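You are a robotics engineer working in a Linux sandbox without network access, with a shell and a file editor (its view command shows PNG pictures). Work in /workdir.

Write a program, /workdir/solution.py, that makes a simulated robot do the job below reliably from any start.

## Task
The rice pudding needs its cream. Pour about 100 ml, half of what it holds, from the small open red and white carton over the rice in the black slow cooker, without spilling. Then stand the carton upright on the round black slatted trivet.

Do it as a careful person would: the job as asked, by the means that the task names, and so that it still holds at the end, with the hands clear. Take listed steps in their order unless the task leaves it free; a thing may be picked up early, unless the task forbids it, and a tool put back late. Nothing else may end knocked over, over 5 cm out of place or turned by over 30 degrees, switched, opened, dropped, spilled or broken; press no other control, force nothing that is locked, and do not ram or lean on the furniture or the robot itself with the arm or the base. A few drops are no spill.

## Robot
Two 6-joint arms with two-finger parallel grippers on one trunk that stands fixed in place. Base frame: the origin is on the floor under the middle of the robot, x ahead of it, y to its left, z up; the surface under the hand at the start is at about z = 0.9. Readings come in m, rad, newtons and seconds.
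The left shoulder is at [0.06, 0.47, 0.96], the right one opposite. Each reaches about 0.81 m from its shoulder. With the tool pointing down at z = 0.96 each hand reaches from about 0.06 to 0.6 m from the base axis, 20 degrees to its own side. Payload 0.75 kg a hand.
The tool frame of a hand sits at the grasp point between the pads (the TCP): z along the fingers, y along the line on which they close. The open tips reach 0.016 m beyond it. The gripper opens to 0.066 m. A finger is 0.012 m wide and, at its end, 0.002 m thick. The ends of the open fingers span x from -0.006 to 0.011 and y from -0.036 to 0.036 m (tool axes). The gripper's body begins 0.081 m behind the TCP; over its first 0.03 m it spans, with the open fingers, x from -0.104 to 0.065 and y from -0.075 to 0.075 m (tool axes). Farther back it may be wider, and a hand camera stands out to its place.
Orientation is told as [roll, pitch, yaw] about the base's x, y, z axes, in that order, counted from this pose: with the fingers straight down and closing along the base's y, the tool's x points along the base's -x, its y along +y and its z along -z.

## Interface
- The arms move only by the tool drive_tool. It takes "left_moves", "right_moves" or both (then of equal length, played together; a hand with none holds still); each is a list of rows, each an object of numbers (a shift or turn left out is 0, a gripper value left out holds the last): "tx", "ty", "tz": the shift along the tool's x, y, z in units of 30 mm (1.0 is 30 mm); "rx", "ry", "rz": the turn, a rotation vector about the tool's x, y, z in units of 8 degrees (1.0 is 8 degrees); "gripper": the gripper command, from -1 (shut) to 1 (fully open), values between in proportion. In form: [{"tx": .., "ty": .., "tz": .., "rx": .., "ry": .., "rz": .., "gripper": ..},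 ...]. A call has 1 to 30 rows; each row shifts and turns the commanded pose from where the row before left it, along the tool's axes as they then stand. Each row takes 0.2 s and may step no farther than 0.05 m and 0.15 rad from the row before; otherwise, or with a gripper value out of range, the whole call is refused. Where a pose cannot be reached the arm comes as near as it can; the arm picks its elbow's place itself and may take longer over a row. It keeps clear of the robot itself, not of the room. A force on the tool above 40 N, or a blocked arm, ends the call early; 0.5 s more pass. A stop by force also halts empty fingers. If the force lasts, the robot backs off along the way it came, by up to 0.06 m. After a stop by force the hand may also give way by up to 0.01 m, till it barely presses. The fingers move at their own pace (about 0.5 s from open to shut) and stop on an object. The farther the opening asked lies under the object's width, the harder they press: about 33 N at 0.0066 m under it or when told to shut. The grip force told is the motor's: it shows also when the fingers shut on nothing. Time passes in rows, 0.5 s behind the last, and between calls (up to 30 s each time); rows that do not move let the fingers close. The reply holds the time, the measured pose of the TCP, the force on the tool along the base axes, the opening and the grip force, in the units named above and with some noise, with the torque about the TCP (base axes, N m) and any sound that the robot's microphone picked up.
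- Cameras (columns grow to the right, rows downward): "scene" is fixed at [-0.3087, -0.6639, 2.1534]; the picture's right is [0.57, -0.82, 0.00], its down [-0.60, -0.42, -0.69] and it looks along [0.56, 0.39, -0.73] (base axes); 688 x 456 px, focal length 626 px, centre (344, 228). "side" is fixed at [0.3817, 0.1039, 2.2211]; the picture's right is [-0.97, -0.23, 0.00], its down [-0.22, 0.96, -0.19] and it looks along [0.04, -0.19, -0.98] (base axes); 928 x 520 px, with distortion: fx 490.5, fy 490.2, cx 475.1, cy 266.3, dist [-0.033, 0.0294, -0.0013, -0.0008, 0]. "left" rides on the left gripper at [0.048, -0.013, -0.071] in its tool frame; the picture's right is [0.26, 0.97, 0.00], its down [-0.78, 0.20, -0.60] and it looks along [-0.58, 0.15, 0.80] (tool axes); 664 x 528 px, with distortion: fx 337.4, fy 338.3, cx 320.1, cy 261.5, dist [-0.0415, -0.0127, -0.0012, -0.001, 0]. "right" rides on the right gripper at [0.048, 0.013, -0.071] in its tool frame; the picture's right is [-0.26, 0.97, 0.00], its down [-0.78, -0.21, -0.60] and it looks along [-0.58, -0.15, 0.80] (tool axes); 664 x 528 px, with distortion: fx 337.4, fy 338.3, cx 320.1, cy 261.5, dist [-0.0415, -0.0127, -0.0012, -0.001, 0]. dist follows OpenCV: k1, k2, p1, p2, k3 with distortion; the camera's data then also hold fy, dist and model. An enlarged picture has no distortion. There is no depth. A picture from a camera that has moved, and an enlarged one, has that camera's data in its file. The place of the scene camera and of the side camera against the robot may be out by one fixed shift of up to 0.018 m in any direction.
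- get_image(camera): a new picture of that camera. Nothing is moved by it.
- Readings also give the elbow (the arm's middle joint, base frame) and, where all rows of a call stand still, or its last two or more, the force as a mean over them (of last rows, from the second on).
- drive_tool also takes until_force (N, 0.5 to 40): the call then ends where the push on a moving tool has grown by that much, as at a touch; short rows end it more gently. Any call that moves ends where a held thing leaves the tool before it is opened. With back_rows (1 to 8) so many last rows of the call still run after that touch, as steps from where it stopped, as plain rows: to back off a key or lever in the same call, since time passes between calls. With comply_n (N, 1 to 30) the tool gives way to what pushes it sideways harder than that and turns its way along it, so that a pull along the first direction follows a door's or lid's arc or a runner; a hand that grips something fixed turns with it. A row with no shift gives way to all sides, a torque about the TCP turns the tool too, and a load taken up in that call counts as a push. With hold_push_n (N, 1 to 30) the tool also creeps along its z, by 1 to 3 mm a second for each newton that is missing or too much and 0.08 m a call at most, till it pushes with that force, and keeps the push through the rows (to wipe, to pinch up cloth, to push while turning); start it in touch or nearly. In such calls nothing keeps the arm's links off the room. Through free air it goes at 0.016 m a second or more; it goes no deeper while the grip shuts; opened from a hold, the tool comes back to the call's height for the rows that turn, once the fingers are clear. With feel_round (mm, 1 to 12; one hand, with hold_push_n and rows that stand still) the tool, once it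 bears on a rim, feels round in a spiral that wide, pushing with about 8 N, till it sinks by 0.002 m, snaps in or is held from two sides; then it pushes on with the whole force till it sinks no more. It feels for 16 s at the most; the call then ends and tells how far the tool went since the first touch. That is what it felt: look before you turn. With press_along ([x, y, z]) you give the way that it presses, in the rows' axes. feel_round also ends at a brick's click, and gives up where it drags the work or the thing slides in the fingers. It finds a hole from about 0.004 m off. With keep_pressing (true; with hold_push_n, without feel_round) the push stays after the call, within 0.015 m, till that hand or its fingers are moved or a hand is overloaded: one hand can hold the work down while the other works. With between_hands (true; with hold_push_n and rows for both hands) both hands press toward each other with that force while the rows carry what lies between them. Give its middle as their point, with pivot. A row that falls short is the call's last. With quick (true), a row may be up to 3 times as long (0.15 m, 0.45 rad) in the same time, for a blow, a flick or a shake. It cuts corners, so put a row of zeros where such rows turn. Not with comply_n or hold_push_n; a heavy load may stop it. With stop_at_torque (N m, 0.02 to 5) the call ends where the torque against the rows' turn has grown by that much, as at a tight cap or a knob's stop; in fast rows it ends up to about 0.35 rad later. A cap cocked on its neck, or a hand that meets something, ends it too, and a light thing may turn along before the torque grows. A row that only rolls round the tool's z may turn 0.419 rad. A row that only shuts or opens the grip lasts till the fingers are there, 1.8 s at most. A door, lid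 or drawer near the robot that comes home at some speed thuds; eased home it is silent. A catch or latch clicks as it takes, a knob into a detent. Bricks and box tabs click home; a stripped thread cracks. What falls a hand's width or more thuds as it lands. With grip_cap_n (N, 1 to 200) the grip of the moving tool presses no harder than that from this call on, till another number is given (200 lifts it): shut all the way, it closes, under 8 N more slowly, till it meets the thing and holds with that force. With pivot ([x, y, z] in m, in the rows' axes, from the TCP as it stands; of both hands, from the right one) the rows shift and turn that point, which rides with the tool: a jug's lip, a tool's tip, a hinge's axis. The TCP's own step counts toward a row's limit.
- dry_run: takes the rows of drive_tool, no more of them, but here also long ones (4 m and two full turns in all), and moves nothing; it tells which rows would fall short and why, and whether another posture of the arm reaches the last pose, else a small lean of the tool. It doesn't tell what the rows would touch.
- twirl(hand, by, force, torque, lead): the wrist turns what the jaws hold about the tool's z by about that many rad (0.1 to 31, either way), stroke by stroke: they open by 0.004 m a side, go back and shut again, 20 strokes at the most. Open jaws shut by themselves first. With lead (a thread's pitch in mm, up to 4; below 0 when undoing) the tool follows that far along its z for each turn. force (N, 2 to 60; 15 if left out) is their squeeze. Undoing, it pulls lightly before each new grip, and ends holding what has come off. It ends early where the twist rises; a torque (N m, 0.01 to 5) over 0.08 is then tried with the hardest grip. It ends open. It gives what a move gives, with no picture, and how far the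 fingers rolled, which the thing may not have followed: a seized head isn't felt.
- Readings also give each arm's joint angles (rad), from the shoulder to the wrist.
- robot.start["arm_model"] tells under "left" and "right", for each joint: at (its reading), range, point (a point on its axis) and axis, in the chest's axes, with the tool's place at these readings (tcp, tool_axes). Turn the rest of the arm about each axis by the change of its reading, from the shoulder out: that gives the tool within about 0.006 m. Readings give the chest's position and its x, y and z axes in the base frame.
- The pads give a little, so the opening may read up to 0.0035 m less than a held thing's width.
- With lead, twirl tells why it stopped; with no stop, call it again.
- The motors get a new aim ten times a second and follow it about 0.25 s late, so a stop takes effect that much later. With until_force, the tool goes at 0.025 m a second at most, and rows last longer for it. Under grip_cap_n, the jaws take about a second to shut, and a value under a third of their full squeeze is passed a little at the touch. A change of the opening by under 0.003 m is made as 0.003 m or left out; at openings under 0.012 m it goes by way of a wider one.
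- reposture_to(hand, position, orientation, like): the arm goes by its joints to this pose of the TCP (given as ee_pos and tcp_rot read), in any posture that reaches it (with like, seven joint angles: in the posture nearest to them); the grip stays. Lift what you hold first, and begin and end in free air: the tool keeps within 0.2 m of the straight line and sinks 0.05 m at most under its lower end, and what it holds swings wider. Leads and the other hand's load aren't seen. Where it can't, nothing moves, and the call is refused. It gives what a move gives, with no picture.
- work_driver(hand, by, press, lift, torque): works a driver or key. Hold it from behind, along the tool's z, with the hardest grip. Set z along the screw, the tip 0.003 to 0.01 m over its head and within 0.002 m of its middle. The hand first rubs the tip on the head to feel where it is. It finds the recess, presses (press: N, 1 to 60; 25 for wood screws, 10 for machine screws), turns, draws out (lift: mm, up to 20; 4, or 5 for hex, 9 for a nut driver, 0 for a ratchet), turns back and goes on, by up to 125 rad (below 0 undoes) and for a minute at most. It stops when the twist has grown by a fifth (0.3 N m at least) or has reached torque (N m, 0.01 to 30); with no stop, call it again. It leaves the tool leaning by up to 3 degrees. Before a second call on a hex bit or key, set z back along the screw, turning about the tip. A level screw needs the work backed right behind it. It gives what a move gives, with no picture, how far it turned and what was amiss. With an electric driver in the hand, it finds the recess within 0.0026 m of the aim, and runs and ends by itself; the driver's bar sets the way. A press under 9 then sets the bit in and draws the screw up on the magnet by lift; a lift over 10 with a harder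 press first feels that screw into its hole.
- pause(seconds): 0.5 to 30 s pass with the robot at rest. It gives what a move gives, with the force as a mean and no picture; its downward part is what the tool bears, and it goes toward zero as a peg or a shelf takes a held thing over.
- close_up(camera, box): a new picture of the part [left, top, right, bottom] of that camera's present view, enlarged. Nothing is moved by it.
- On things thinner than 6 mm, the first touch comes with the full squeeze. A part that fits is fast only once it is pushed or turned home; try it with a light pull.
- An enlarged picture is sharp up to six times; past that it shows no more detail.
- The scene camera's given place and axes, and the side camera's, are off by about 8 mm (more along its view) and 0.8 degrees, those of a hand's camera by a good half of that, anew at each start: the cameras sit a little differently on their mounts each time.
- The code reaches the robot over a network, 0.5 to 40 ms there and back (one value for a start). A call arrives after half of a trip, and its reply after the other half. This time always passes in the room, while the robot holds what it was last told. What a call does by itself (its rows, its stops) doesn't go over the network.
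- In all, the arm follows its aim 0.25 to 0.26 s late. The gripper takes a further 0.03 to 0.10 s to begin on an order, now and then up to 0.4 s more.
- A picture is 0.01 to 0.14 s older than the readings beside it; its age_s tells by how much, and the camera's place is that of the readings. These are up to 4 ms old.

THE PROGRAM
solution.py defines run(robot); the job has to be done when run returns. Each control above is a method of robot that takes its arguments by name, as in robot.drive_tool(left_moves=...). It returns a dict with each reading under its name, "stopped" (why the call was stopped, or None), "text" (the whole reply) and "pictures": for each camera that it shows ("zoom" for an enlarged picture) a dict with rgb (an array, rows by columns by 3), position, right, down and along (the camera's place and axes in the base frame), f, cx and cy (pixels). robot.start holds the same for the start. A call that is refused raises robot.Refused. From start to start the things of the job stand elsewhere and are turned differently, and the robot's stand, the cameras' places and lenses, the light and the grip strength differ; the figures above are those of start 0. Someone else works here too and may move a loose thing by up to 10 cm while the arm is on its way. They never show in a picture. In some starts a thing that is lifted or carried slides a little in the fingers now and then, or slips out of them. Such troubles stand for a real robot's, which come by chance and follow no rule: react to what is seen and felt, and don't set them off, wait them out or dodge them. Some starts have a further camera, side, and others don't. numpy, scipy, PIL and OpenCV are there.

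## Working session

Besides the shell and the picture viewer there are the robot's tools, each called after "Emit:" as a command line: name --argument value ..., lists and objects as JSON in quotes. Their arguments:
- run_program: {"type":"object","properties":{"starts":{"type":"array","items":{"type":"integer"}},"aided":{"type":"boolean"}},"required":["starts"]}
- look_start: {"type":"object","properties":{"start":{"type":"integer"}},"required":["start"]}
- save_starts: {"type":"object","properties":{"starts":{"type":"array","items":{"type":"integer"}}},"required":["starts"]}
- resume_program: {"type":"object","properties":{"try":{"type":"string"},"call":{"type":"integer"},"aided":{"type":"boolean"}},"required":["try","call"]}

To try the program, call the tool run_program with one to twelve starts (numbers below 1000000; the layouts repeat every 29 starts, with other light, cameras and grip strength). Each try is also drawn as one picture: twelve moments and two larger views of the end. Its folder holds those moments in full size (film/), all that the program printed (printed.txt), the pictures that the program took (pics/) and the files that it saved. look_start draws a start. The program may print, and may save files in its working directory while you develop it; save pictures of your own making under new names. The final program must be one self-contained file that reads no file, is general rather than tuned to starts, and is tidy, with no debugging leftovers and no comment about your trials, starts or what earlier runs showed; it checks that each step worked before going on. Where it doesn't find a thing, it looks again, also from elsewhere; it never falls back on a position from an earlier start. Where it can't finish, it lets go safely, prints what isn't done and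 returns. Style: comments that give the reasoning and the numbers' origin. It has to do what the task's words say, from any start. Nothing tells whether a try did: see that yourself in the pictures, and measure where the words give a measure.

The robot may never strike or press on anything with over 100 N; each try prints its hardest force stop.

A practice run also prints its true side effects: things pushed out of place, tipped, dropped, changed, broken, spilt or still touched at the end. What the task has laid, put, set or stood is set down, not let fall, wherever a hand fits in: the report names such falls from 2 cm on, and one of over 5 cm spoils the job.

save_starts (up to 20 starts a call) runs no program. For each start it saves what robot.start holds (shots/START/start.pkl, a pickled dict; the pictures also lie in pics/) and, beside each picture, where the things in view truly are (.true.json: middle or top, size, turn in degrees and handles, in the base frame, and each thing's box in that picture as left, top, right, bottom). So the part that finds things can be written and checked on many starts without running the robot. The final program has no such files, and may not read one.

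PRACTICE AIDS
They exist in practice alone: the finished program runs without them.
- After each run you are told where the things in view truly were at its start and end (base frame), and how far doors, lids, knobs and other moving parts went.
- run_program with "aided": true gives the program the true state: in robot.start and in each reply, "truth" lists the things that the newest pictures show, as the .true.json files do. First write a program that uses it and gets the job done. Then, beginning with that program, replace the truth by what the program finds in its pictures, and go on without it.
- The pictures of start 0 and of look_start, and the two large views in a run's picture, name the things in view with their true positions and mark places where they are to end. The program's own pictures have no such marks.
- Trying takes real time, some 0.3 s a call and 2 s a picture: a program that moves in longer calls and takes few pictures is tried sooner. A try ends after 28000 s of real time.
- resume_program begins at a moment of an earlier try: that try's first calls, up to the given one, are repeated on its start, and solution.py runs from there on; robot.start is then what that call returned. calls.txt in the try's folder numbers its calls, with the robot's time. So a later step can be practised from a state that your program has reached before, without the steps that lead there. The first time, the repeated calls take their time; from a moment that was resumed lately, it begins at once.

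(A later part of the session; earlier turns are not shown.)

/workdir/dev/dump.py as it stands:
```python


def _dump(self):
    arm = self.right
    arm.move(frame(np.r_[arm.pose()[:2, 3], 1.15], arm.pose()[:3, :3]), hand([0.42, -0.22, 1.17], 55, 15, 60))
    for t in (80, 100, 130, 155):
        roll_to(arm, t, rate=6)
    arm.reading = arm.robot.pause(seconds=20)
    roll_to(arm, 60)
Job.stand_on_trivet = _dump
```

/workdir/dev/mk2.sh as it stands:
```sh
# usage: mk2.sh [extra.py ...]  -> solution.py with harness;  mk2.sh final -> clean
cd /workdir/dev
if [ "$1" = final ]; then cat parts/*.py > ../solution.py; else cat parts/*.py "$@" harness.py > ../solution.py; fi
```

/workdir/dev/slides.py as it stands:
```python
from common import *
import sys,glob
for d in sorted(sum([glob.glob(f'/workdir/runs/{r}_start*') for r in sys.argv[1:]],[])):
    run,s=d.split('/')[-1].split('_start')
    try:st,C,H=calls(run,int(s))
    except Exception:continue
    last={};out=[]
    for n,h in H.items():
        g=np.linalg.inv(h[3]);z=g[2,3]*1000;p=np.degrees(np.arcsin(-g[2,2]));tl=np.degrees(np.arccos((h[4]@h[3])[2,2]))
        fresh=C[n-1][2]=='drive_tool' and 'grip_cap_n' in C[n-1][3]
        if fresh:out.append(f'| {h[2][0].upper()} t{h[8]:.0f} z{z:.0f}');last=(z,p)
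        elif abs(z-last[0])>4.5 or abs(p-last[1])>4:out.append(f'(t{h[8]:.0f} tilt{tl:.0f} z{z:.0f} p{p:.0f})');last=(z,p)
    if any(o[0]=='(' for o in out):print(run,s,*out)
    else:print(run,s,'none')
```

```bash
cd /workdir; ls runs | tail -15; for s in 1001 1002 1003 1004 1005 1006 1007 1008 1009 1010 1011 1012; do echo "== $s"; grep -E "wet|tip_till|>>|rice_share|find_rice|!!" runs/014_start$s/log.txt | awk '{printf "%s | ", $0}' | sed 's/  */ /g; s/wet //g' | cut -c1-700; echo; done; ls runs/014_start1001
```

```text
013_start308
013_start309
013_start310
014_start1001
014_start1002
014_start1003
014_start1004
014_start1005
014_start1006
014_start1007
014_start1008
014_start1009
014_start1010
014_start1011
014_start1012
== 1001
 find_rice [ 0.788 -0.372 0.945] | find_rice [ 0.778 -0.374 0.945] | find_rice [ 0.748 -0.378 0.945] | rice_share 0.673 | 0.0 | 0.0 | 0.0 | 0.0 | 0.0 | 1.0 | 0.0 | 0.0 | 0.0 | 24.25 | 34.25 | tip_till_it_runs 81 | >> Done. | 

== 1002
 find_rice [ 0.752 -0.378 0.945] | find_rice [ 0.746 -0.382 0.945] | find_rice [ 0.742 -0.368 0.945] | >> While pouring the cream: the carton has slid in the right hand. | find_rice [ 0.75 -0.366 0.945] | find_rice [ 0.742 -0.368 0.945] | find_rice [ 0.742 -0.368 0.945] | rice_share 0.798 | 0.0 | 0.0 | 0.0 | 0.0 | 0.0 | 0.0 | 0.0 | 0.0 | 0.0 | 0.0 | 39.0 | 79.5 | tip_till_it_runs 82 | >> Done. | 

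== 1003
 find_rice [ 0.738 -0.392 0.945] | find_rice [ 0.738 -0.394 0.945] | >> While pouring the cream: the carton has slid in the right hand. | find_rice [ 0.752 -0.352 0.945] | find_rice [ 0.746 -0.356 0.945] | find_rice [ 0.746 -0.356 0.945] | rice_share 0.898 | 4.75 | 0.0 | 0.0 | 0.0 | 0.0 | 0.0 | 0.0 | 0.0 | 0.0 | 2.25 | 72.0 | 74.25 | tip_till_it_runs 82 | >> While standing the carton on the trivet: the carton has slid in the left hand. | >> Done. | 

== 1004
 find_rice [ 0.764 -0.364 0.945] | find_rice [ 0.762 -0.366 0.945] | find_rice [ 0.744 -0.376 0.945] | rice_share 0.774 | 0.0 | 0.0 | 0.0 | 0.0 | 0.0 | 0.0 | 0.0 | 0.0 | 0.0 | 14.75 | 65.25 | 31.0 | tip_till_it_runs 82 | >> Done. | 

== 1005
 find_rice [ 0.76 -0.4 0.945] | find_rice [ 0.762 -0.402 0.945] | find_rice [ 0.752 -0.44 0.945] | rice_share 0.657 | 0.0 | 0.0 | 0.0 | 0.0 | 0.0 | 0.0 | 0.0 | 0.0 | 0.0 | 0.0 | 4.5 | 13.25 | 100.75 | 80.5 | tip_till_it_runs 84 | >> Done. | 

== 1006
 find_rice [ 0.774 -0.426 0.945] | find_rice [ 0.76 -0.474 0.945] | find_rice [ 0.764 -0.47 0.945] | find_rice [ 0.75 -0.482 0.945] | find_rice [ 0.746 -0.472 0.945] | rice_share 0.671 | 0.0 | 0.0 | 0.0 | 0.0 | 0.0 | 0.0 | 0.0 | 0.0 | 0.0 | 11.75 | 67.25 | 82.25 | tip_till_it_runs 82 | >> Done. | 

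== 1007
 find_rice [ 0.808 -0.332 0.945] | find_rice [ 0.782 -0.346 0.945] | find_rice [ 0.748 -0.41 0.945] | rice_share 0.613 | 0.0 | 0.0 | 0.0 | 0.0 | 0.0 | 0.0 | 0.0 | 0.0 | 0.0 | 0.0 | 39.75 | 35.25 | tip_till_it_runs 82 | >> Done. | 

== 1008
 find_rice [ 0.734 -0.374 0.945] | find_rice [ 0.738 -0.376 0.945] | find_rice [ 0.752 -0.366 0.945] | rice_share 0.326 | 0.0 | 0.0 | 0.0 | 0.0 | 0.0 | 1.0 | 1.0 | 0.0 | 1.0 | 12.0 | 64.5 | 79.25 | tip_till_it_runs 82 | >> Done. | 

== 1009
 find_rice [ 0.758 -0.394 0.945] | find_rice [ 0.752 -0.394 0.945] | find_rice [ 0.736 -0.358 0.945] | rice_share 0.891 | 1.0 | 0.0 | 0.0 | 0.0 | 1.5 | 0.0 | 0.0 | 0.0 | 0.0 | 0.0 | 40.5 | 60.0 | tip_till_it_runs 82 | >> Done. | 

== 1010
 find_rice [ 0.79 -0.348 0.945] | find_rice [ 0.77 -0.356 0.945] | find_rice [ 0.75 -0.392 0.945] | >> While pouring the cream: the carton has slid in the right hand. | find_rice [ 0.744 -0.392 0.945] | find_rice [ 0.742 -0.398 0.945] | find_rice [ 0.742 -0.398 0.945] | rice_share 0.645 | 0.0 | 0.0 | 0.0 | 0.0 | 0.0 | 0.0 | 0.0 | 0.0 | 20.0 | 99.5 | tip_till_it_runs 80 | >> Done. | 

== 1011
 find_rice [ 0.788 -0.348 0.945] | find_rice [ 0.768 -0.354 0.945] | find_rice [ 0.75 -0.392 0.945] | rice_share 0.685 | 0.0 | 1.0 | 1.5 | 1.0 | 1.0 | 1.0 | 0.0 | 0.0 | 0.0 | 33.25 | 83.25 | tip_till_it_runs 81 | >> While standing the carton on the trivet: the carton has slid in the left hand. | >> Done. | 

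== 1012
 find_rice [ 0.756 -0.434 0.945] | find_rice [ 0.756 -0.436 0.945] | >> While pouring the cream: the carton has slid in the right hand. | find_rice [ 0.74 -0.408 0.945] | find_rice [ 0.74 -0.412 0.945] | >> While pouring the cream: the carton has slid in the right hand. | find_rice [ 0.74 -0.412 0.945] | find_rice [ 0.74 -0.412 0.945] | find_rice [ 0.74 -0.412 0.945] | rice_share 0.594 | 0.0 | 0.0 | 0.0 | 0.0 | 0.0 | 0.0 | 0.0 | 0.0 | 0.0 | 15.5 | 20.75 | 80.25 | tip_till_it_runs 82 | >> Done. | 

calls.txt
data.pkl
film
film.png
log.txt
pics
printed.txt
solution.py
```

```bash
cd /workdir/dev; cat nopour.py; sh mk2.sh dump.py; wc -l ../solution.py
```

```text
def _np(self):
    pick_up(self.right, locate_carton(self.right, search(self.right, find_carton)))
Job.pour = _np
1110 ../solution.py
```

View /workdir/runs/014_start1005/film.png

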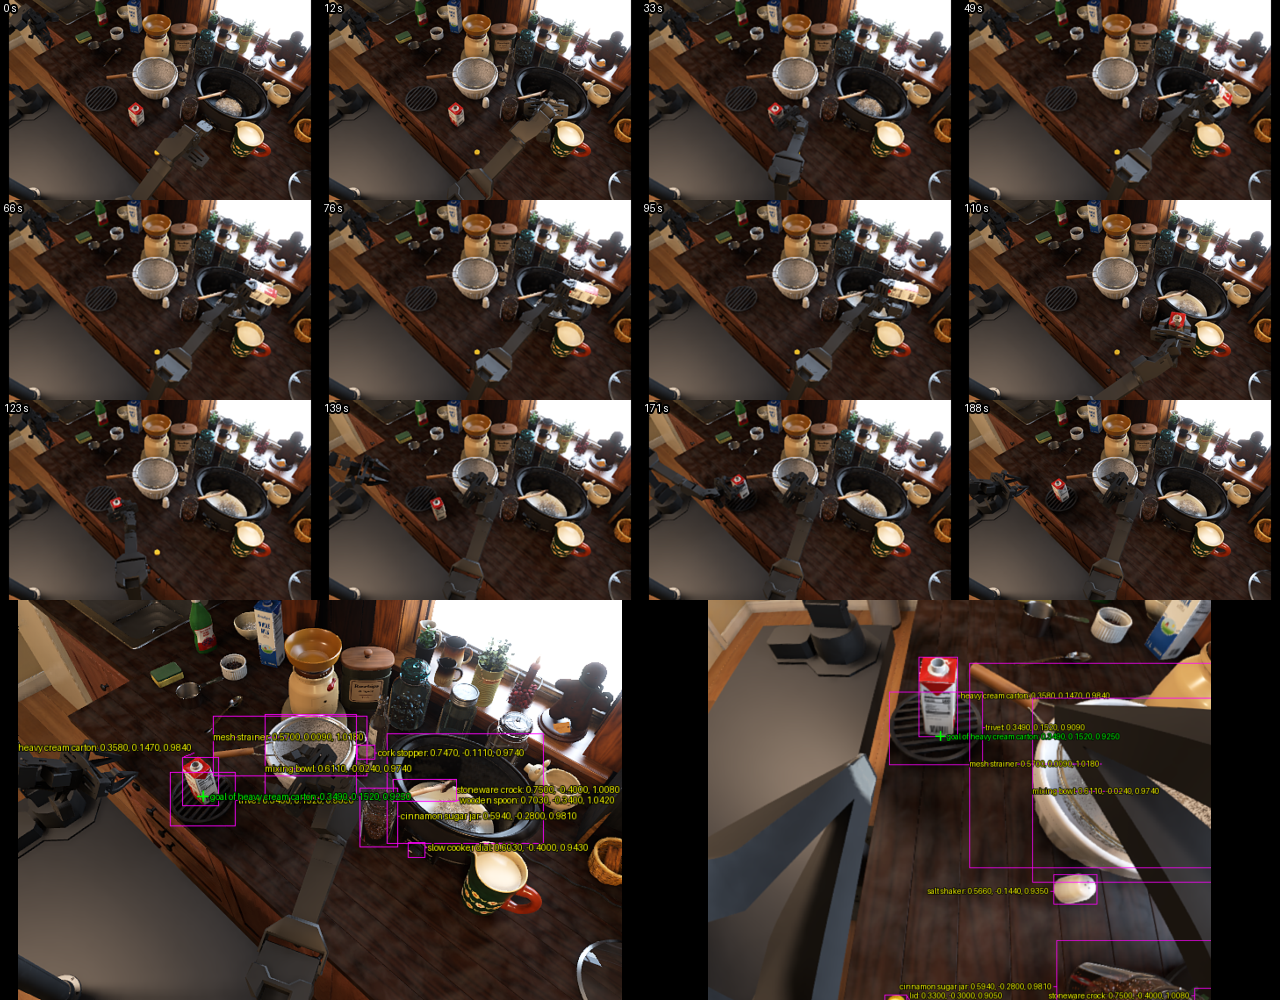

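Emit:
run_program --starts '[1005,1010,1001,1008,1007,1011]'

```text
start 1005: the program ran to its end; ended at 230 s after 122 calls; force stops 0; side effects: cream carton tipped; spilled 91 ml or g; cream carton is still touched; something was spilt; picture: runs/015_start1005/film.png
truly, at the start (base frame, m): heavy cream carton middle [0.39, -0.1, 0.966], turned -90.0 degrees; stoneware crock middle [0.75, -0.4, 1.008], turned -90.0 degrees; trivet middle [0.349, 0.152, 0.909], turned 12.0 degrees; lid middle [0.33, -0.3, 0.905], turned -90.0 degrees; measuring cup middle [0.62, 0.49, 0.926], turned -15.0 degrees; slow cooker dial middle [0.603, -0.4, 0.943], turned to 0.0 degrees (shut 0.0, open 180.0); stoneware jug middle [0.62, -0.606, 0.993], turned 94.0 degrees; cinnamon sugar jar middle [0.594, -0.28, 0.981], turned -90.0 degrees; sponge middle [0.6, 0.66, 0.916]; top drawer middle [0.495, 0.425, 0.778], slid to 0.0 (shut 0.0, open 0.465); spoon middle [0.61, 0.37, 0.909], turned 10.0 degrees; wooden spoon middle [0.702, -0.34, 1.042], turned -5.0 degrees
truly, at the end (base frame, m): heavy cream carton middle [0.448, -0.217, 1.157], turned -100.0 degrees; stoneware crock middle [0.75, -0.4, 1.008], turned -90.0 degrees; trivet middle [0.349, 0.152, 0.909], turned 12.0 degrees; cinnamon sugar jar middle [0.594, -0.28, 0.981], turned -90.0 degrees; mesh strainer middle [0.57, 0.009, 1.018], turned -38.0 degrees; mixing bowl middle [0.611, -0.024, 0.974], turned -90.0 degrees; wooden spoon middle [0.703, -0.34, 1.042], turned -5.0 degrees; slow cooker dial middle [0.603, -0.4, 0.943], turned to 0.0 degrees (shut 0.0, open 180.0); measuring cup middle [0.62, 0.49, 0.926], turned -15.0 degrees; cork stopper middle [0.747, -0.111, 0.974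], turned -60.0 degrees; spice jar middle [0.747, -0.111, 0.937], turned -60.0 degrees; sponge middle [0.6, 0.66, 0.916]; top drawer middle [0.495, 0.425, 0.778], slid to 0.0 (shut 0.0, open 0.465); spoon middle [0.61, 0.37, 0.909], turned 10.0 degrees; slow cooker middle [0.749, -0.4, 0.983], turned -90.0 degrees
truly, parts that move: slow cooker dial turns from 0 (shut) to 180 (open) degrees: 0 at the start, 0 to 0 on the way, 0 at the end; top drawer slides from 0 (shut) to 465 (open) mm: 0 at the start, 0 to 0 on the way, 0 at the end; clear jar wire bail turns from 0 (shut) to 104 (open) degrees: 104 at the start, 104 to 104 on the way, 104 at the end
While pouring the cream: the carton has slid in the right hand.
Done.

start 1010: the program ran to its end; ended at 224 s after 116 calls; force stops 0; side effects: cream carton tipped; spilled 98 ml or g; cream carton is still touched; something was spilt; picture: runs/015_start1010/film.png
truly, at the start (base frame, m): heavy cream carton middle [0.39, -0.05, 0.966], turned -90.0 degrees; stoneware crock middle [0.75, -0.35, 1.008], turned -90.0 degrees; trivet middle [0.358, 0.212, 0.909], turned 161.0 degrees; lid middle [0.33, -0.25, 0.905], turned -90.0 degrees; stoneware jug middle [0.62, -0.556, 0.993], turned 94.0 degrees; measuring cup middle [0.62, 0.54, 0.926], turned -15.0 degrees; slow cooker dial middle [0.603, -0.35, 0.943], turned to 0.0 degrees (shut 0.0, open 180.0); spoon middle [0.61, 0.42, 0.909], turned 10.0 degrees; top drawer middle [0.495, 0.475, 0.778], slid to 0.0 (shut 0.0, open 0.465); cinnamon sugar jar middle [0.594, -0.23, 0.981], turned -90.0 degrees
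truly, at the end (base frame, m): heavy cream carton middle [0.453, -0.211, 1.157], turned -96.0 degrees; stoneware crock middle [0.75, -0.35, 1.008], turned -90.0 degrees; trivet middle [0.358, 0.212, 0.909], turned 161.0 degrees; cinnamon sugar jar middle [0.594, -0.23, 0.981], turned -90.0 degrees; lid middle [0.33, -0.25, 0.905], turned -90.0 degrees; salt shaker middle [0.566, -0.094, 0.935], turned -90.0 degrees; wooden spoon middle [0.703, -0.29, 1.042], turned -5.0 degrees; slow cooker dial middle [0.603, -0.35, 0.943], turned to 0.0 degrees (shut 0.0, open 180.0); mesh strainer middle [0.57, 0.059, 1.018], turned -38.0 degrees; mixing bowl middle [0.611, 0.026, 0.974], turned -90.0 degrees; measuring cup middle [0.62, 0.54, 0.926], turned -15.0 degrees; cork stopper middle [0.747, -0.061, 0.974], turned -60.0 degrees; slow cooker middle [0.749, -0.35, 0.983], turned -90.0 degrees; spoon middle [0.61, 0.42, 0.909], turned 10.0 degrees; top drawer middle [0.495, 0.475, 0.778], slid to 0.0 (shut 0.0, open 0.465); spice jar middle [0.747, -0.061, 0.937], turned -60.0 degrees
truly, parts that move: slow cooker dial turns from 0 (shut) to 180 (open) degrees: 0 at the start, 0 to 0 on the way, 0 at the end; top drawer slides from 0 (shut) to 465 (open) mm: 0 at the start, 0 to 0 on the way, 0 at the end; clear jar wire bail turns from 0 (shut) to 104 (open) degrees: 104 at the start, 104 to 104 on the way, 104 at the end
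While pouring the cream: the carton has slid in the right hand.
Done.

start 1001: the program ran to its end; ended at 229 s after 120 calls; force stops 0; side effects: cream carton tipped; spilled 95 ml or g; cream carton is still touched; something was spilt; picture: runs/015_start1001/film.png
truly, at the start (base frame, m): heavy cream carton middle [0.39, -0.05, 0.966], turned -90.0 degrees; stoneware crock middle [0.75, -0.35, 1.008], turned -90.0 degrees; trivet middle [0.348, 0.213, 0.909], turned 157.0 degrees; lid middle [0.33, -0.25, 0.905], turned -90.0 degrees; stoneware jug middle [0.62, -0.556, 0.993], turned 94.0 degrees; measuring cup middle [0.62, 0.54, 0.926], turned -15.0 degrees; slow cooker dial middle [0.603, -0.35, 0.943], turned to 0.0 degrees (shut 0.0, open 180.0); cinnamon sugar jar middle [0.594, -0.23, 0.981], turned -90.0 degrees; spoon middle [0.61, 0.42, 0.909], turned 10.0 degrees; top drawer middle [0.495, 0.475, 0.778], slid to 0.0 (shut 0.0, open 0.465)
truly, at the end (base frame, m): heavy cream carton middle [0.461, -0.228, 1.16], turned -103.0 degrees; stoneware crock middle [0.75, -0.35, 1.008], turned -90.0 degrees; trivet middle [0.348, 0.213, 0.909], turned 157.0 degrees; cinnamon sugar jar middle [0.594, -0.23, 0.981], turned -90.0 degrees; lid middle [0.33, -0.25, 0.905], turned -90.0 degrees; wooden spoon middle [0.703, -0.29, 1.042], turned -5.0 degrees; salt shaker middle [0.566, -0.094, 0.935], turned -90.0 degrees; slow cooker dial middle [0.603, -0.35, 0.943], turned to 0.0 degrees (shut 0.0, open 180.0); mesh strainer middle [0.57, 0.059, 1.018], turned -38.0 degrees; mixing bowl middle [0.611, 0.026, 0.974], turned -90.0 degrees; measuring cup middle [0.62, 0.54, 0.926], turned -15.0 degrees; cork stopper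 middle [0.747, -0.061, 0.974], turned -60.0 degrees; slow cooker middle [0.749, -0.35, 0.983], turned -90.0 degrees; spoon middle [0.61, 0.42, 0.909], turned 10.0 degrees; top drawer middle [0.495, 0.475, 0.778], slid to 0.0 (shut 0.0, open 0.465); stoneware jug middle [0.62, -0.556, 0.993], turned 94.0 degrees
truly, parts that move: slow cooker dial turns from 0 (shut) to 180 (open) degrees: 0 at the start, 0 to 0 on the way, 0 at the end; top drawer slides from 0 (shut) to 465 (open) mm: 0 at the start, 0 to 0 on the way, 0 at the end; clear jar wire bail turns from 0 (shut) to 104 (open) degrees: 104 at the start, 104 to 104 on the way, 104 at the end
While pouring the cream: the carton has slid in the right hand.
Done.

start 1008: the program ran to its end; ended at 189 s after 95 calls; force stops 0; side effects: cream carton tipped; spilled 92 ml or g; cream carton is still touched; something was spilt; picture: runs/015_start1008/film.png
truly, at the start (base frame, m): heavy cream carton middle [0.39, -0.05, 0.966], turned -90.0 degrees; stoneware crock middle [0.75, -0.35, 1.008], turned -90.0 degrees; trivet middle [0.346, 0.228, 0.909], turned 152.0 degrees; lid middle [0.33, -0.25, 0.905], turned -90.0 degrees; stoneware jug middle [0.62, -0.556, 0.993], turned 94.0 degrees; measuring cup middle [0.62, 0.54, 0.926], turned -15.0 degrees; slow cooker dial middle [0.603, -0.35, 0.943], turned to 0.0 degrees (shut 0.0, open 180.0); cinnamon sugar jar middle [0.594, -0.23, 0.981], turned -90.0 degrees; spoon middle [0.61, 0.42, 0.909], turned 10.0 degrees; top drawer middle [0.495, 0.475, 0.778], slid to 0.0 (shut 0.0, open 0.465); wooden spoon middle [0.702, -0.29, 1.042], turned -5.0 degrees
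truly, at the end (base frame, m): heavy cream carton middle [0.44, -0.233, 1.162], turned -106.0 degrees; stoneware crock middle [0.75, -0.35, 1.008], turned -90.0 degrees; trivet middle [0.346, 0.228, 0.909], turned 152.0 degrees; cinnamon sugar jar middle [0.594, -0.23, 0.981], turned -90.0 degrees; lid middle [0.33, -0.25, 0.905], turned -90.0 degrees; salt shaker middle [0.566, -0.094, 0.935], turned -90.0 degrees; wooden spoon middle [0.703, -0.29, 1.042], turned -5.0 degrees; slow cooker dial middle [0.603, -0.35, 0.943], turned to 0.0 degrees (shut 0.0, open 180.0); mesh strainer middle [0.57, 0.059, 1.018], turned -38.0 degrees; mixing bowl middle [0.611, 0.026, 0.974], turned -90.0 degrees; measuring cup middle [0.62, 0.54, 0.926], turned -15.0 degrees; slow cooker middle [0.749, -0.35, 0.983], turned -90.0 degrees; cork stopper middle [0.747, -0.061, 0.974], turned -60.0 degrees; spoon middle [0.61, 0.42, 0.909], turned 10.0 degrees; top drawer middle [0.495, 0.475, 0.778], slid to 0.0 (shut 0.0, open 0.465); stoneware jug middle [0.62, -0.556, 0.993], turned 94.0 degrees
truly, parts that move: slow cooker dial turns from 0 (shut) to 180 (open) degrees: 0 at the start, 0 to 0 on the way, 0 at the end; top drawer slides from 0 (shut) to 465 (open) mm: 0 at the start, 0 to 0 on the way, 0 at the end; clear jar wire bail turns from 0 (shut) to 104 (open) degrees: 104 at the start, 104 to 104 on the way, 104 at the end
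Done.

start 1007: the program ran to its end; ended at 188 s after 93 calls; force stops 0; side effects: cream carton tipped; spilled 100 ml or g; cream carton is still touched; something was spilt; cream carton does not stay where it was left; picture: runs/015_start1007/film.png
truly, at the start (base frame, m): heavy cream carton middle [0.39, -0.05, 0.966], turned -90.0 degrees; stoneware crock middle [0.75, -0.35, 1.008], turned -90.0 degrees; trivet middle [0.35, 0.245, 0.909], turned 71.0 degrees; lid middle [0.33, -0.25, 0.905], turned -90.0 degrees; stoneware jug middle [0.62, -0.556, 0.993], turned 94.0 degrees; measuring cup middle [0.62, 0.54, 0.926], turned -15.0 degrees; slow cooker dial middle [0.603, -0.35, 0.943], turned to 0.0 degrees (shut 0.0, open 180.0); spoon middle [0.61, 0.42, 0.909], turned 10.0 degrees; top drawer middle [0.495, 0.475, 0.778], slid to 0.0 (shut 0.0, open 0.465); cinnamon sugar jar middle [0.594, -0.23, 0.981], turned -90.0 degrees
truly, at the end (base frame, m): heavy cream carton middle [0.44, -0.201, 1.165], turned -103.0 degrees; stoneware crock middle [0.75, -0.35, 1.008], turned -90.0 degrees; trivet middle [0.35, 0.245, 0.909], turned 71.0 degrees; cinnamon sugar jar middle [0.594, -0.23, 0.981], turned -90.0 degrees; lid middle [0.33, -0.25, 0.905], turned -90.0 degrees; salt shaker middle [0.566, -0.094, 0.935], turned -90.0 degrees; wooden spoon middle [0.703, -0.29, 1.042], turned -5.0 degrees; mesh strainer middle [0.57, 0.059, 1.018], turned -38.0 degrees; slow cooker dial middle [0.603, -0.35, 0.943], turned to 0.0 degrees (shut 0.0, open 180.0); mixing bowl middle [0.611, 0.026, 0.974], turned -90.0 degrees; measuring cup middle [0.62, 0.54, 0.926], turned -15.0 degrees; cork stopper middle [0.747, -0.061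, 0.974], turned -60.0 degrees; spoon middle [0.61, 0.42, 0.909], turned 10.0 degrees; top drawer middle [0.495, 0.475, 0.778], slid to 0.0 (shut 0.0, open 0.465); slow cooker middle [0.749, -0.35, 0.983], turned -90.0 degrees
truly, parts that move: slow cooker dial turns from 0 (shut) to 180 (open) degrees: 0 at the start, 0 to 0 on the way, 0 at the end; top drawer slides from 0 (shut) to 465 (open) mm: 0 at the start, 0 to 0 on the way, 0 at the end; clear jar wire bail turns from 0 (shut) to 104 (open) degrees: 104 at the start, 104 to 104 on the way, 104 at the end; gingerbread paper tag turns from 0 (shut) to 110 (open) degrees: -0 at the start, -0 to -0 on the way, -0 at the end
Done.

start 1011: the program ran to its end; ended at 304 s after 170 calls; force stops 0; side effects: cream carton tipped; spilled 92 ml or g; cream carton is still touched; something was spilt; picture: runs/015_start1011/film.png
truly, at the start (base frame, m): heavy cream carton middle [0.39, -0.05, 0.966], turned -90.0 degrees; stoneware crock middle [0.75, -0.35, 1.008], turned -90.0 degrees; trivet middle [0.374, 0.107, 0.909], turned 9.0 degrees; lid middle [0.33, -0.25, 0.905], turned -90.0 degrees; stoneware jug middle [0.62, -0.556, 0.993], turned 94.0 degrees; measuring cup middle [0.62, 0.54, 0.926], turned -15.0 degrees; slow cooker dial middle [0.603, -0.35, 0.943], turned to 0.0 degrees (shut 0.0, open 180.0); spoon middle [0.61, 0.42, 0.909], turned 10.0 degrees; top drawer middle [0.495, 0.475, 0.778], slid to 0.0 (shut 0.0, open 0.465); cinnamon sugar jar middle [0.594, -0.23, 0.981], turned -90.0 degrees
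truly, at the end (base frame, m): heavy cream carton middle [0.464, -0.208, 1.15], turned -85.0 degrees; stoneware crock middle [0.75, -0.35, 1.008], turned -90.0 degrees; trivet middle [0.374, 0.107, 0.909], turned 9.0 degrees; cinnamon sugar jar middle [0.594, -0.23, 0.981], turned -90.0 degrees; lid middle [0.33, -0.25, 0.905], turned -90.0 degrees; salt shaker middle [0.566, -0.094, 0.935], turned -90.0 degrees; wooden spoon middle [0.703, -0.29, 1.042], turned -5.0 degrees; slow cooker dial middle [0.603, -0.35, 0.943], turned to 0.0 degrees (shut 0.0, open 180.0); mesh strainer middle [0.57, 0.059, 1.018], turned -38.0 degrees; mixing bowl middle [0.611, 0.026, 0.974], turned -90.0 degrees; measuring cup middle [0.62, 0.54, 0.926], turned -15.0 degrees; cork stopper middle [0.747, -0.061, 0.974], turned -60.0 degrees; slow cooker middle [0.749, -0.35, 0.983], turned -90.0 degrees; spoon middle [0.61, 0.42, 0.909], turned 10.0 degrees; top drawer middle [0.495, 0.475, 0.778], slid to 0.0 (shut 0.0, open 0.465); spice jar middle [0.747, -0.061, 0.937], turned -60.0 degrees
truly, parts that move: slow cooker dial turns from 0 (shut) to 180 (open) degrees: 0 at the start, 0 to 0 on the way, 0 at the end; top drawer slides from 0 (shut) to 465 (open) mm: 0 at the start, 0 to 0 on the way, 0 at the end; clear jar wire bail turns from 0 (shut) to 104 (open) degrees: 104 at the start, 104 to 104 on the way, 104 at the end
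While pouring the cream: the carton has slid in the right hand.
While pouring the cream: the carton has slid in the right hand.
While pouring the cream: the carton has slid in the right hand.
Done.
```

```bash
cd /workdir/dev; python3 slides.py 015; for s in 1005 1010 1001 1008 1007 1011; do grep -E "tip_till" ../runs/015_start$s/log.txt; done; sh mk2.sh nopour.py dump.py
```

```text
015 1001 | R t34 z89 (t37 tilt2 z108 p22) | R t70 z93 (t84 tilt52 z100 p24)
015 1005 | R t35 z90 (t37 tilt1 z117 p22) | R t68 z89 (t111 tilt89 z95 p25)
015 1007 none
015 1008 none
015 1010 | R t36 z90 (t38 tilt2 z114 p21) | R t70 z92
015 1011 | R t36 z89 (t39 tilt1 z119 p24) | R t70 z90 (t73 tilt1 z118 p23) | R t105 z88 (t108 tilt2 z112 p22) | R t140 z88 (t149 tilt14 z96 p26)
       tip_till_it_runs 83
       tip_till_it_runs 79
       tip_till_it_runs 82
       tip_till_it_runs 82
       tip_till_it_runs 81
       tip_till_it_runs 81
```

Emit:
run_program --starts '[1005,1010,1007,734521]'

```text
start 1005: the program ran to its end; ended at 112 s after 28 calls; force stops 0; side effects: cream carton tipped; spilled 197 ml or g; cream carton is still touched; something was spilt; picture: runs/016_start1005/film.png
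truly, at the start (base frame, m): heavy cream carton middle [0.39, -0.1, 0.966], turned -90.0 degrees; stoneware crock middle [0.75, -0.4, 1.008], turned -90.0 degrees; trivet middle [0.349, 0.152, 0.909], turned 12.0 degrees; lid middle [0.33, -0.3, 0.905], turned -90.0 degrees; measuring cup middle [0.62, 0.49, 0.926], turned -15.0 degrees; slow cooker dial middle [0.603, -0.4, 0.943], turned to 0.0 degrees (shut 0.0, open 180.0); stoneware jug middle [0.62, -0.606, 0.993], turned 94.0 degrees; cinnamon sugar jar middle [0.594, -0.28, 0.981], turned -90.0 degrees; sponge middle [0.6, 0.66, 0.916]; top drawer middle [0.495, 0.425, 0.778], slid to 0.0 (shut 0.0, open 0.465); spoon middle [0.61, 0.37, 0.909], turned 10.0 degrees; wooden spoon middle [0.702, -0.34, 1.042], turned -5.0 degrees
truly, at the end (base frame, m): heavy cream carton middle [0.448, -0.217, 1.162], turned -103.0 degrees; stoneware crock middle [0.75, -0.4, 1.008], turned -90.0 degrees; trivet middle [0.349, 0.152, 0.909], turned 12.0 degrees; cinnamon sugar jar middle [0.594, -0.28, 0.981], turned -90.0 degrees; mesh strainer middle [0.57, 0.009, 1.018], turned -38.0 degrees; wooden spoon middle [0.702, -0.34, 1.042], turned -5.0 degrees; mixing bowl middle [0.611, -0.024, 0.974], turned -90.0 degrees; slow cooker dial middle [0.603, -0.4, 0.943], turned to 0.0 degrees (shut 0.0, open 180.0); measuring cup middle [0.62, 0.49, 0.926], turned -15.0 degrees; cork stopper middle [0.747, -0.111, 0.974], turned -60.0 degrees; sponge middle [0.6, 0.66, 0.916]; top drawer middle [0.495, 0.425, 0.778], slid to 0.0 (shut 0.0, open 0.465); spice jar middle [0.747, -0.111, 0.937], turned -60.0 degrees; spoon middle [0.61, 0.37, 0.909], turned 10.0 degrees
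truly, parts that move: slow cooker dial turns from 0 (shut) to 180 (open) degrees: 0 at the start, 0 to 0 on the way, 0 at the end; top drawer slides from 0 (shut) to 465 (open) mm: 0 at the start, 0 to 0 on the way, 0 at the end
Done.

start 1010: the program ran to its end; ended at 111 s after 28 calls; force stops 0; side effects: cream carton tipped; spilled 194 ml or g; cream carton is still touched; something was spilt; picture: runs/016_start1010/film.png
truly, at the start (base frame, m): heavy cream carton middle [0.39, -0.05, 0.966], turned -90.0 degrees; stoneware crock middle [0.75, -0.35, 1.008], turned -90.0 degrees; trivet middle [0.358, 0.212, 0.909], turned 161.0 degrees; lid middle [0.33, -0.25, 0.905], turned -90.0 degrees; stoneware jug middle [0.62, -0.556, 0.993], turned 94.0 degrees; measuring cup middle [0.62, 0.54, 0.926], turned -15.0 degrees; slow cooker dial middle [0.603, -0.35, 0.943], turned to 0.0 degrees (shut 0.0, open 180.0); spoon middle [0.61, 0.42, 0.909], turned 10.0 degrees; top drawer middle [0.495, 0.475, 0.778], slid to 0.0 (shut 0.0, open 0.465); cinnamon sugar jar middle [0.594, -0.23, 0.981], turned -90.0 degrees
truly, at the end (base frame, m): heavy cream carton middle [0.44, -0.211, 1.169], turned -98.0 degrees; stoneware crock middle [0.75, -0.35, 1.008], turned -90.0 degrees; trivet middle [0.358, 0.212, 0.909], turned 161.0 degrees; cinnamon sugar jar middle [0.594, -0.23, 0.981], turned -90.0 degrees; lid middle [0.33, -0.25, 0.905], turned -90.0 degrees; salt shaker middle [0.566, -0.094, 0.935], turned -90.0 degrees; wooden spoon middle [0.702, -0.29, 1.042], turned -5.0 degrees; slow cooker dial middle [0.603, -0.35, 0.943], turned to 0.0 degrees (shut 0.0, open 180.0); mesh strainer middle [0.57, 0.059, 1.018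], turned -38.0 degrees; mixing bowl middle [0.611, 0.026, 0.974], turned -90.0 degrees; measuring cup middle [0.62, 0.54, 0.926], turned -15.0 degrees; cork stopper middle [0.747, -0.061, 0.974], turned -60.0 degrees; spoon middle [0.61, 0.42, 0.909], turned 10.0 degrees; top drawer middle [0.495, 0.475, 0.778], slid to 0.0 (shut 0.0, open 0.465); slow cooker middle [0.749, -0.35, 0.983], turned -90.0 degrees; spice jar middle [0.747, -0.061, 0.937], turned -60.0 degrees
truly, parts that move: slow cooker dial turns from 0 (shut) to 180 (open) degrees: 0 at the start, 0 to 0 on the way, 0 at the end; top drawer slides from 0 (shut) to 465 (open) mm: 0 at the start, 0 to 0 on the way, 0 at the end
Done.

start 1007: the program ran to its end; ended at 112 s after 28 calls; force stops 0; side effects: cream carton tipped; spilled 196 ml or g; cream carton is still touched; something was spilt; picture: runs/016_start1007/film.png
truly, at the start (base frame, m): heavy cream carton middle [0.39, -0.05, 0.966], turned -90.0 degrees; stoneware crock middle [0.75, -0.35, 1.008], turned -90.0 degrees; trivet middle [0.35, 0.245, 0.909], turned 71.0 degrees; lid middle [0.33, -0.25, 0.905], turned -90.0 degrees; stoneware jug middle [0.62, -0.556, 0.993], turned 94.0 degrees; measuring cup middle [0.62, 0.54, 0.926], turned -15.0 degrees; slow cooker dial middle [0.603, -0.35, 0.943], turned to 0.0 degrees (shut 0.0, open 180.0); spoon middle [0.61, 0.42, 0.909], turned 10.0 degrees; top drawer middle [0.495, 0.475, 0.778], slid to 0.0 (shut 0.0, open 0.465); cinnamon sugar jar middle [0.594, -0.23, 0.981], turned -90.0 degrees
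truly, at the end (base frame, m): heavy cream carton middle [0.431, -0.204, 1.176], turned -103.0 degrees; stoneware crock middle [0.75, -0.35, 1.008], turned -90.0 degrees; trivet middle [0.35, 0.245, 0.909], turned 71.0 degrees; cinnamon sugar jar middle [0.594, -0.23, 0.981], turned -90.0 degrees; lid middle [0.33, -0.25, 0.905], turned -90.0 degrees; salt shaker middle [0.566, -0.094, 0.935], turned -90.0 degrees; wooden spoon middle [0.702, -0.29, 1.042], turned -5.0 degrees; mesh strainer middle [0.57, 0.059, 1.018], turned -38.0 degrees; slow cooker dial middle [0.603, -0.35, 0.943], turned to 0.0 degrees (shut 0.0, open 180.0); mixing bowl middle [0.611, 0.026, 0.974], turned -90.0 degrees; measuring cup middle [0.62, 0.54, 0.926], turned -15.0 degrees; cork stopper middle [0.747, -0.061, 0.974], turned -60.0 degrees; spoon middle [0.61, 0.42, 0.909], turned 10.0 degrees; top drawer middle [0.495, 0.475, 0.778], slid to 0.0 (shut 0.0, open 0.465); slow cooker middle [0.749, -0.35, 0.983], turned -90.0 degrees
truly, parts that move: slow cooker dial turns from 0 (shut) to 180 (open) degrees: 0 at the start, 0 to 0 on the way, 0 at the end; top drawer slides from 0 (shut) to 465 (open) mm: 0 at the start, 0 to 0 on the way, 0 at the end
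Done.

start 734521: the program ran to its end; ended at 111 s after 28 calls; force stops 0; side effects: cream carton tipped; spilled 196 ml or g; cream carton is still touched; something was spilt; picture: runs/016_start734521/film.png
truly, at the start (base frame, m): heavy cream carton middle [0.39, 0.0, 0.966], turned -90.0 degrees; stoneware crock middle [0.75, -0.3, 1.008], turned -90.0 degrees; trivet middle [0.341, 0.255, 0.909], turned -104.0 degrees; stoneware jug middle [0.62, -0.506, 0.993], turned 94.0 degrees; lid middle [0.33, -0.2, 0.905], turned -90.0 degrees; measuring cup middle [0.62, 0.59, 0.926], turned -15.0 degrees; slow cooker dial middle [0.603, -0.3, 0.943], turned to 0.0 degrees (shut 0.0, open 180.0); spoon middle [0.61, 0.47, 0.909], turned 10.0 degrees; top drawer middle [0.495, 0.525, 0.778], slid to 0.0 (shut 0.0, open 0.465)
truly, at the end (base frame, m): heavy cream carton middle [0.428, -0.221, 1.176], turned -105.0 degrees; stoneware crock middle [0.75, -0.3, 1.008], turned -90.0 degrees; trivet middle [0.341, 0.255, 0.909], turned -104.0 degrees; lid middle [0.33, -0.2, 0.905], turned -90.0 degrees; cinnamon sugar jar middle [0.594, -0.18, 0.981], turned -90.0 degrees; slow cooker dial middle [0.603, -0.3, 0.943], turned to 0.0 degrees (shut 0.0, open 180.0); wooden spoon middle [0.702, -0.24, 1.042], turned -5.0 degrees; salt shaker middle [0.566, -0.044, 0.935], turned -90.0 degrees; measuring cup middle [0.62, 0.59, 0.926], turned -15.0 degrees; mesh strainer middle [0.57, 0.109, 1.018], turned -38.0 degrees; stoneware jug middle [0.62, -0.506, 0.993], turned 94.0 degrees; mixing bowl middle [0.611, 0.076, 0.974], turned -90.0 degrees; spoon middle [0.61, 0.47, 0.909], turned 10.0 degrees; slow cooker middle [0.749, -0.3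, 0.983], turned -90.0 degrees; top drawer middle [0.495, 0.525, 0.778], slid to 0.0 (shut 0.0, open 0.465)
truly, parts that move: slow cooker dial turns from 0 (shut) to 180 (open) degrees: 0 at the start, 0 to 0 on the way, 0 at the end; top drawer slides from 0 (shut) to 465 (open) mm: 0 at the start, 0 to 0 on the way, 0 at the end
Done.
```

```bash
cd /workdir/dev; grep -nE "hold|>>|!!| r n" ../runs/015_start1011/log.txt | sed -n 8,52p | cut -c1-170
```

```text
14: 17    hold q0.57 tcp [-0.3 -0.8 89.1] pitch 21.6 side 0.2 tilt 0.8 foot [ 0.393 -0.065  0.9  ] 
15: 18 t  39.3 r n 7 goal [ 0.394 -0.064  1.029] err [ -1.   1. -10.] [-0.9  0.7  0.2] q [0.59 0.24 1.79 1.53 0.85 1.24] F 8 w 0.0536 17.9
16: 19    hold q0.65 tcp [ -0.2   3.  118.8] pitch 23.5 side 0.2 tilt 1.3 foot [ 0.391 -0.057  0.901] 
17:>> While pouring the cream: the carton has slid in the right hand.
18: 20    hold q0.63 tcp [ -0.2   3.  118.8] pitch 23.5 side 0.2 tilt 1.3 foot [ 0.391 -0.057  0.901] 
19: 21    hold q0.63 tcp [ -0.2   3.  118.8] pitch 23.5 side 0.2 tilt 1.3 foot [ 0.391 -0.057  0.901] 
20: 22 t  41.8 r n 7 goal [ 0.394 -0.068  1.014] err [-0.  4.  4.] [ 1.2  0.4 -0.6] q [0.59 0.25 1.81 1.51 0.84 1.24] F 14 w 0.0536 17.5
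21: 23    hold q0.61 tcp [ -0.2   3.  118.8] pitch 23.5 side 0.2 tilt 1.3 foot [ 0.393 -0.058  0.9  ] 
22: 25 t  45.1 r n 7 goal [ 0.391 -0.116  1.009] err [ 2.  1. -5.] [-0.7  0.   0.1] q [0.48 0.18 1.95 1.56 0.92 1.12] F 17 w 0.0657 0.1
23: 26 t  47.3 r n 8 goal [ 0.387 -0.218  1.159] err [ 0.  2. -2.] [0.  0.1 0.1] q [ 0.29 -0.08  1.58  0.95  1.34  1.8 ] F 10 w 0.0657 0.1
24: 27 t  50.2 r n12 goal [ 0.53  -0.462  1.23 ] err [ 1.  1. -3.] [-0.1  0.4  0.3] q [-0.13 -0.1   1.38  0.5   0.98  2.35] F 8 w 0.0657 0.0
26: 29 t  51.4 r n 3 goal [ 0.556 -0.455  1.23 ] err [-1. -1. -0.] [-0.  -0.1 -0.1] q [-0.11 -0.01  1.27  0.49  0.99  2.37] F 20 w 0.0657 0.0
28: 32 t  55.2 r n15 goal [ 0.326 -0.189  1.23 ] err [-0.  0. -1.] [-0.4 -0.1  0.1] q [ 0.6  -0.35  1.63  0.57  1.02  2.27] F 11 w 0.0657 0.1
30: 34 t  58.1 r n 5 goal [ 0.391 -0.219  1.162] err [-0.  1. -2.] [-0.4 -0.4  0.4] q [ 0.28 -0.06  1.54  0.94  1.37  1.82] F 17 w 0.0657 0.1
32: 36 t  61.5 r n 8 goal [ 0.392 -0.161  1.062] err [ 2. -0. -0.] [-0.1 -0.4 -0. ] q [0.36 0.06 1.92 1.41 1.06 1.28] F 7 w 0.0657 0.0
34: 38 t  64.3 r n 5 goal [ 0.393 -0.119  1.01 ] err [-0.  0. -1.] [-0.1 -0.2 -0.2] q [0.47 0.19 1.93 1.54 0.95 1.13] F 5 w 0.0657 0.0
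36: 40 t  68.4 r n11 goal [ 0.394 -0.06   0.991] err [ 1. -2. -1.] [-0.  -0.1  0.1] q [0.6  0.31 1.83 1.6  0.83 1.12] F 14 w 0.0657 0.0
37: 42    hold q0.57 tcp [ 0.5 -1.9 90. ] pitch 21.6 side 0.9 tilt 1.0 foot [ 0.394 -0.061  0.9  ] 
38: 43 t  73.0 r n 7 goal [ 0.394 -0.063  1.03 ] err [ -0.  -0. -11.] [-0.9  0.9  0.3] q [0.59 0.24 1.79 1.53 0.85 1.24] F 11 w 0.054 17.6
39: 44    hold q0.61 tcp [  0.1  -4.8 118.5] pitch 23.0 side 0.9 tilt 1.0 foot [ 0.392 -0.057  0.901] 
40:>> While pouring the cream: the carton has slid in the right hand.
41: 45    hold q0.56 tcp [  0.1  -4.8 118.5] pitch 23.0 side 0.9 tilt 1.0 foot [ 0.392 -0.057  0.901] 
42: 46    hold q0.56 tcp [  0.1  -4.8 118.5] pitch 23.0 side 0.9 tilt 1.0 foot [ 0.392 -0.057  0.901] 
43: 47 t  75.6 r n 8 goal [ 0.394 -0.066  1.014] err [1. 2. 5.] [ 0.8  1.  -0.2] q [0.59 0.25 1.81 1.53 0.84 1.21] F 14 w 0.054 17.4
44: 48    hold q0.58 tcp [  0.1  -4.8 118.5] pitch 23.0 side 0.9 tilt 1.3 foot [ 0.393 -0.057  0.9  ] 
45: 50 t  79.2 r n 7 goal [ 0.391 -0.115  1.01 ] err [ 2.  1. -4.] [-0.4 -0.2  0. ] q [0.48 0.18 1.95 1.56 0.91 1.12] F 17 w 0.0657 0.0
46: 51 t  81.3 r n 8 goal [ 0.387 -0.217  1.16 ] err [ 1.  1. -2.] [-0.4 -0.   0.1] q [ 0.29 -0.08  1.58  0.95  1.33  1.81] F 9 w 0.0657 0.0
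47: 52 t  84.3 r n12 goal [ 0.53  -0.462  1.23 ] err [ 0.  2. -0.] [0.  0.1 0.6] q [-0.13 -0.09  1.38  0.5   0.98  2.35] F 8 w 0.0657 0.1
49: 54 t  85.5 r n 3 goal [ 0.555 -0.454  1.23 ] err [-0. -1.  1.] [ 0.1 -0.3 -0.1] q [-0.1  -0.01  1.28  0.49  0.98  2.37] F 20 w 0.0657 0.1
51: 57 t  89.3 r n15 goal [ 0.325 -0.196  1.23 ] err [-0.  2.  0.] [-0.1 -0.6  0.1] q [ 0.58 -0.37  1.65  0.57  1.03  2.26] F 16 w 0.0657 0.1
53: 59 t  92.3 r n 5 goal [ 0.393 -0.218  1.162] err [-0.  0. -2.] [-0.2 -0.6  0.2] q [ 0.28 -0.04  1.52  0.94  1.38  1.81] F 18 w 0.0657 0.0
55: 61 t  95.7 r n 8 goal [ 0.392 -0.159  1.062] err [ 2. -1. -0.] [-0.5 -0.5 -0.2] q [0.37 0.06 1.91 1.41 1.06 1.28] F 7 w 0.0657 0.0
57: 63 t  98.6 r n 5 goal [ 0.394 -0.117  1.01 ] err [ 0.  0. -0.] [ 0.2 -0.3 -0.2] q [0.47 0.2  1.92 1.53 0.96 1.13] F 6 w 0.0657 0.0
59: 65 t 102.8 r n11 goal [ 0.394 -0.058  0.99 ] err [ 1. -2. -1.] [-0.1  0.2  0.4] q [0.6  0.31 1.81 1.59 0.84 1.13] F 15 w 0.0657 0.1
60: 67    hold q0.56 tcp [ 1.  -1.  88.2] pitch 21.8 side 0.3 tilt 0.7 foot [ 0.395 -0.059  0.9  ] 
61: 68 t 107.5 r n 7 goal [ 0.395 -0.06   1.028] err [ -1.  -1. -14.] [-1.3  1.3  0.4] q [0.59 0.25 1.77 1.52 0.85 1.25] F 11 w 0.054 16.3
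62: 69    hold q0.66 tcp [  0.9  -6.2 112.4] pitch 21.7 side 0.3 tilt 1.9 foot [ 0.391 -0.058  0.902] 
63:>> While pouring the cream: the carton has slid in the right hand.
64: 70    hold q0.62 tcp [  0.9  -6.2 112.4] pitch 21.7 side 0.3 tilt 1.9 foot [ 0.391 -0.058  0.902] 
65: 71    hold q0.61 tcp [  0.9  -6.2 112.4] pitch 21.7 side 0.3 tilt 1.9 foot [ 0.391 -0.058  0.902] 
66: 72 t 110.6 r n10 goal [ 0.395 -0.065  1.008] err [-2.  2.  3.] [0.4 0.5 0.2] q [0.58 0.28 1.81 1.57 0.86 1.16] F 9 w 0.054 16.0
67: 73    hold q0.63 tcp [  0.9  -6.2 112.4] pitch 21.7 side 0.3 tilt 0.7 foot [ 0.392 -0.057  0.898] 
68: 75 t 114.3 r n 7 goal [ 0.39  -0.114  1.009] err [ 2.  2. -6.] [-0.7  0.1  0.4] q [0.48 0.19 1.94 1.55 0.93 1.12] F 17 w 0.0661 0.0
69: 76 t 116.4 r n 8 goal [ 0.388 -0.216  1.159] err [ 1.  3. -3.] [-0.1 -0.   0.2] q [ 0.29 -0.07  1.57  0.95  1.35  1.8 ] F 9 w 0.0661 0.1
70: 77 t 119.3 r n12 goal [ 0.53  -0.462  1.23 ] err [ 1.  1. -3.] [0.3 0.4 0.6] q [-0.13 -0.09  1.38  0.5   0.98  2.35] F 8 w 0.0661 0.0
```

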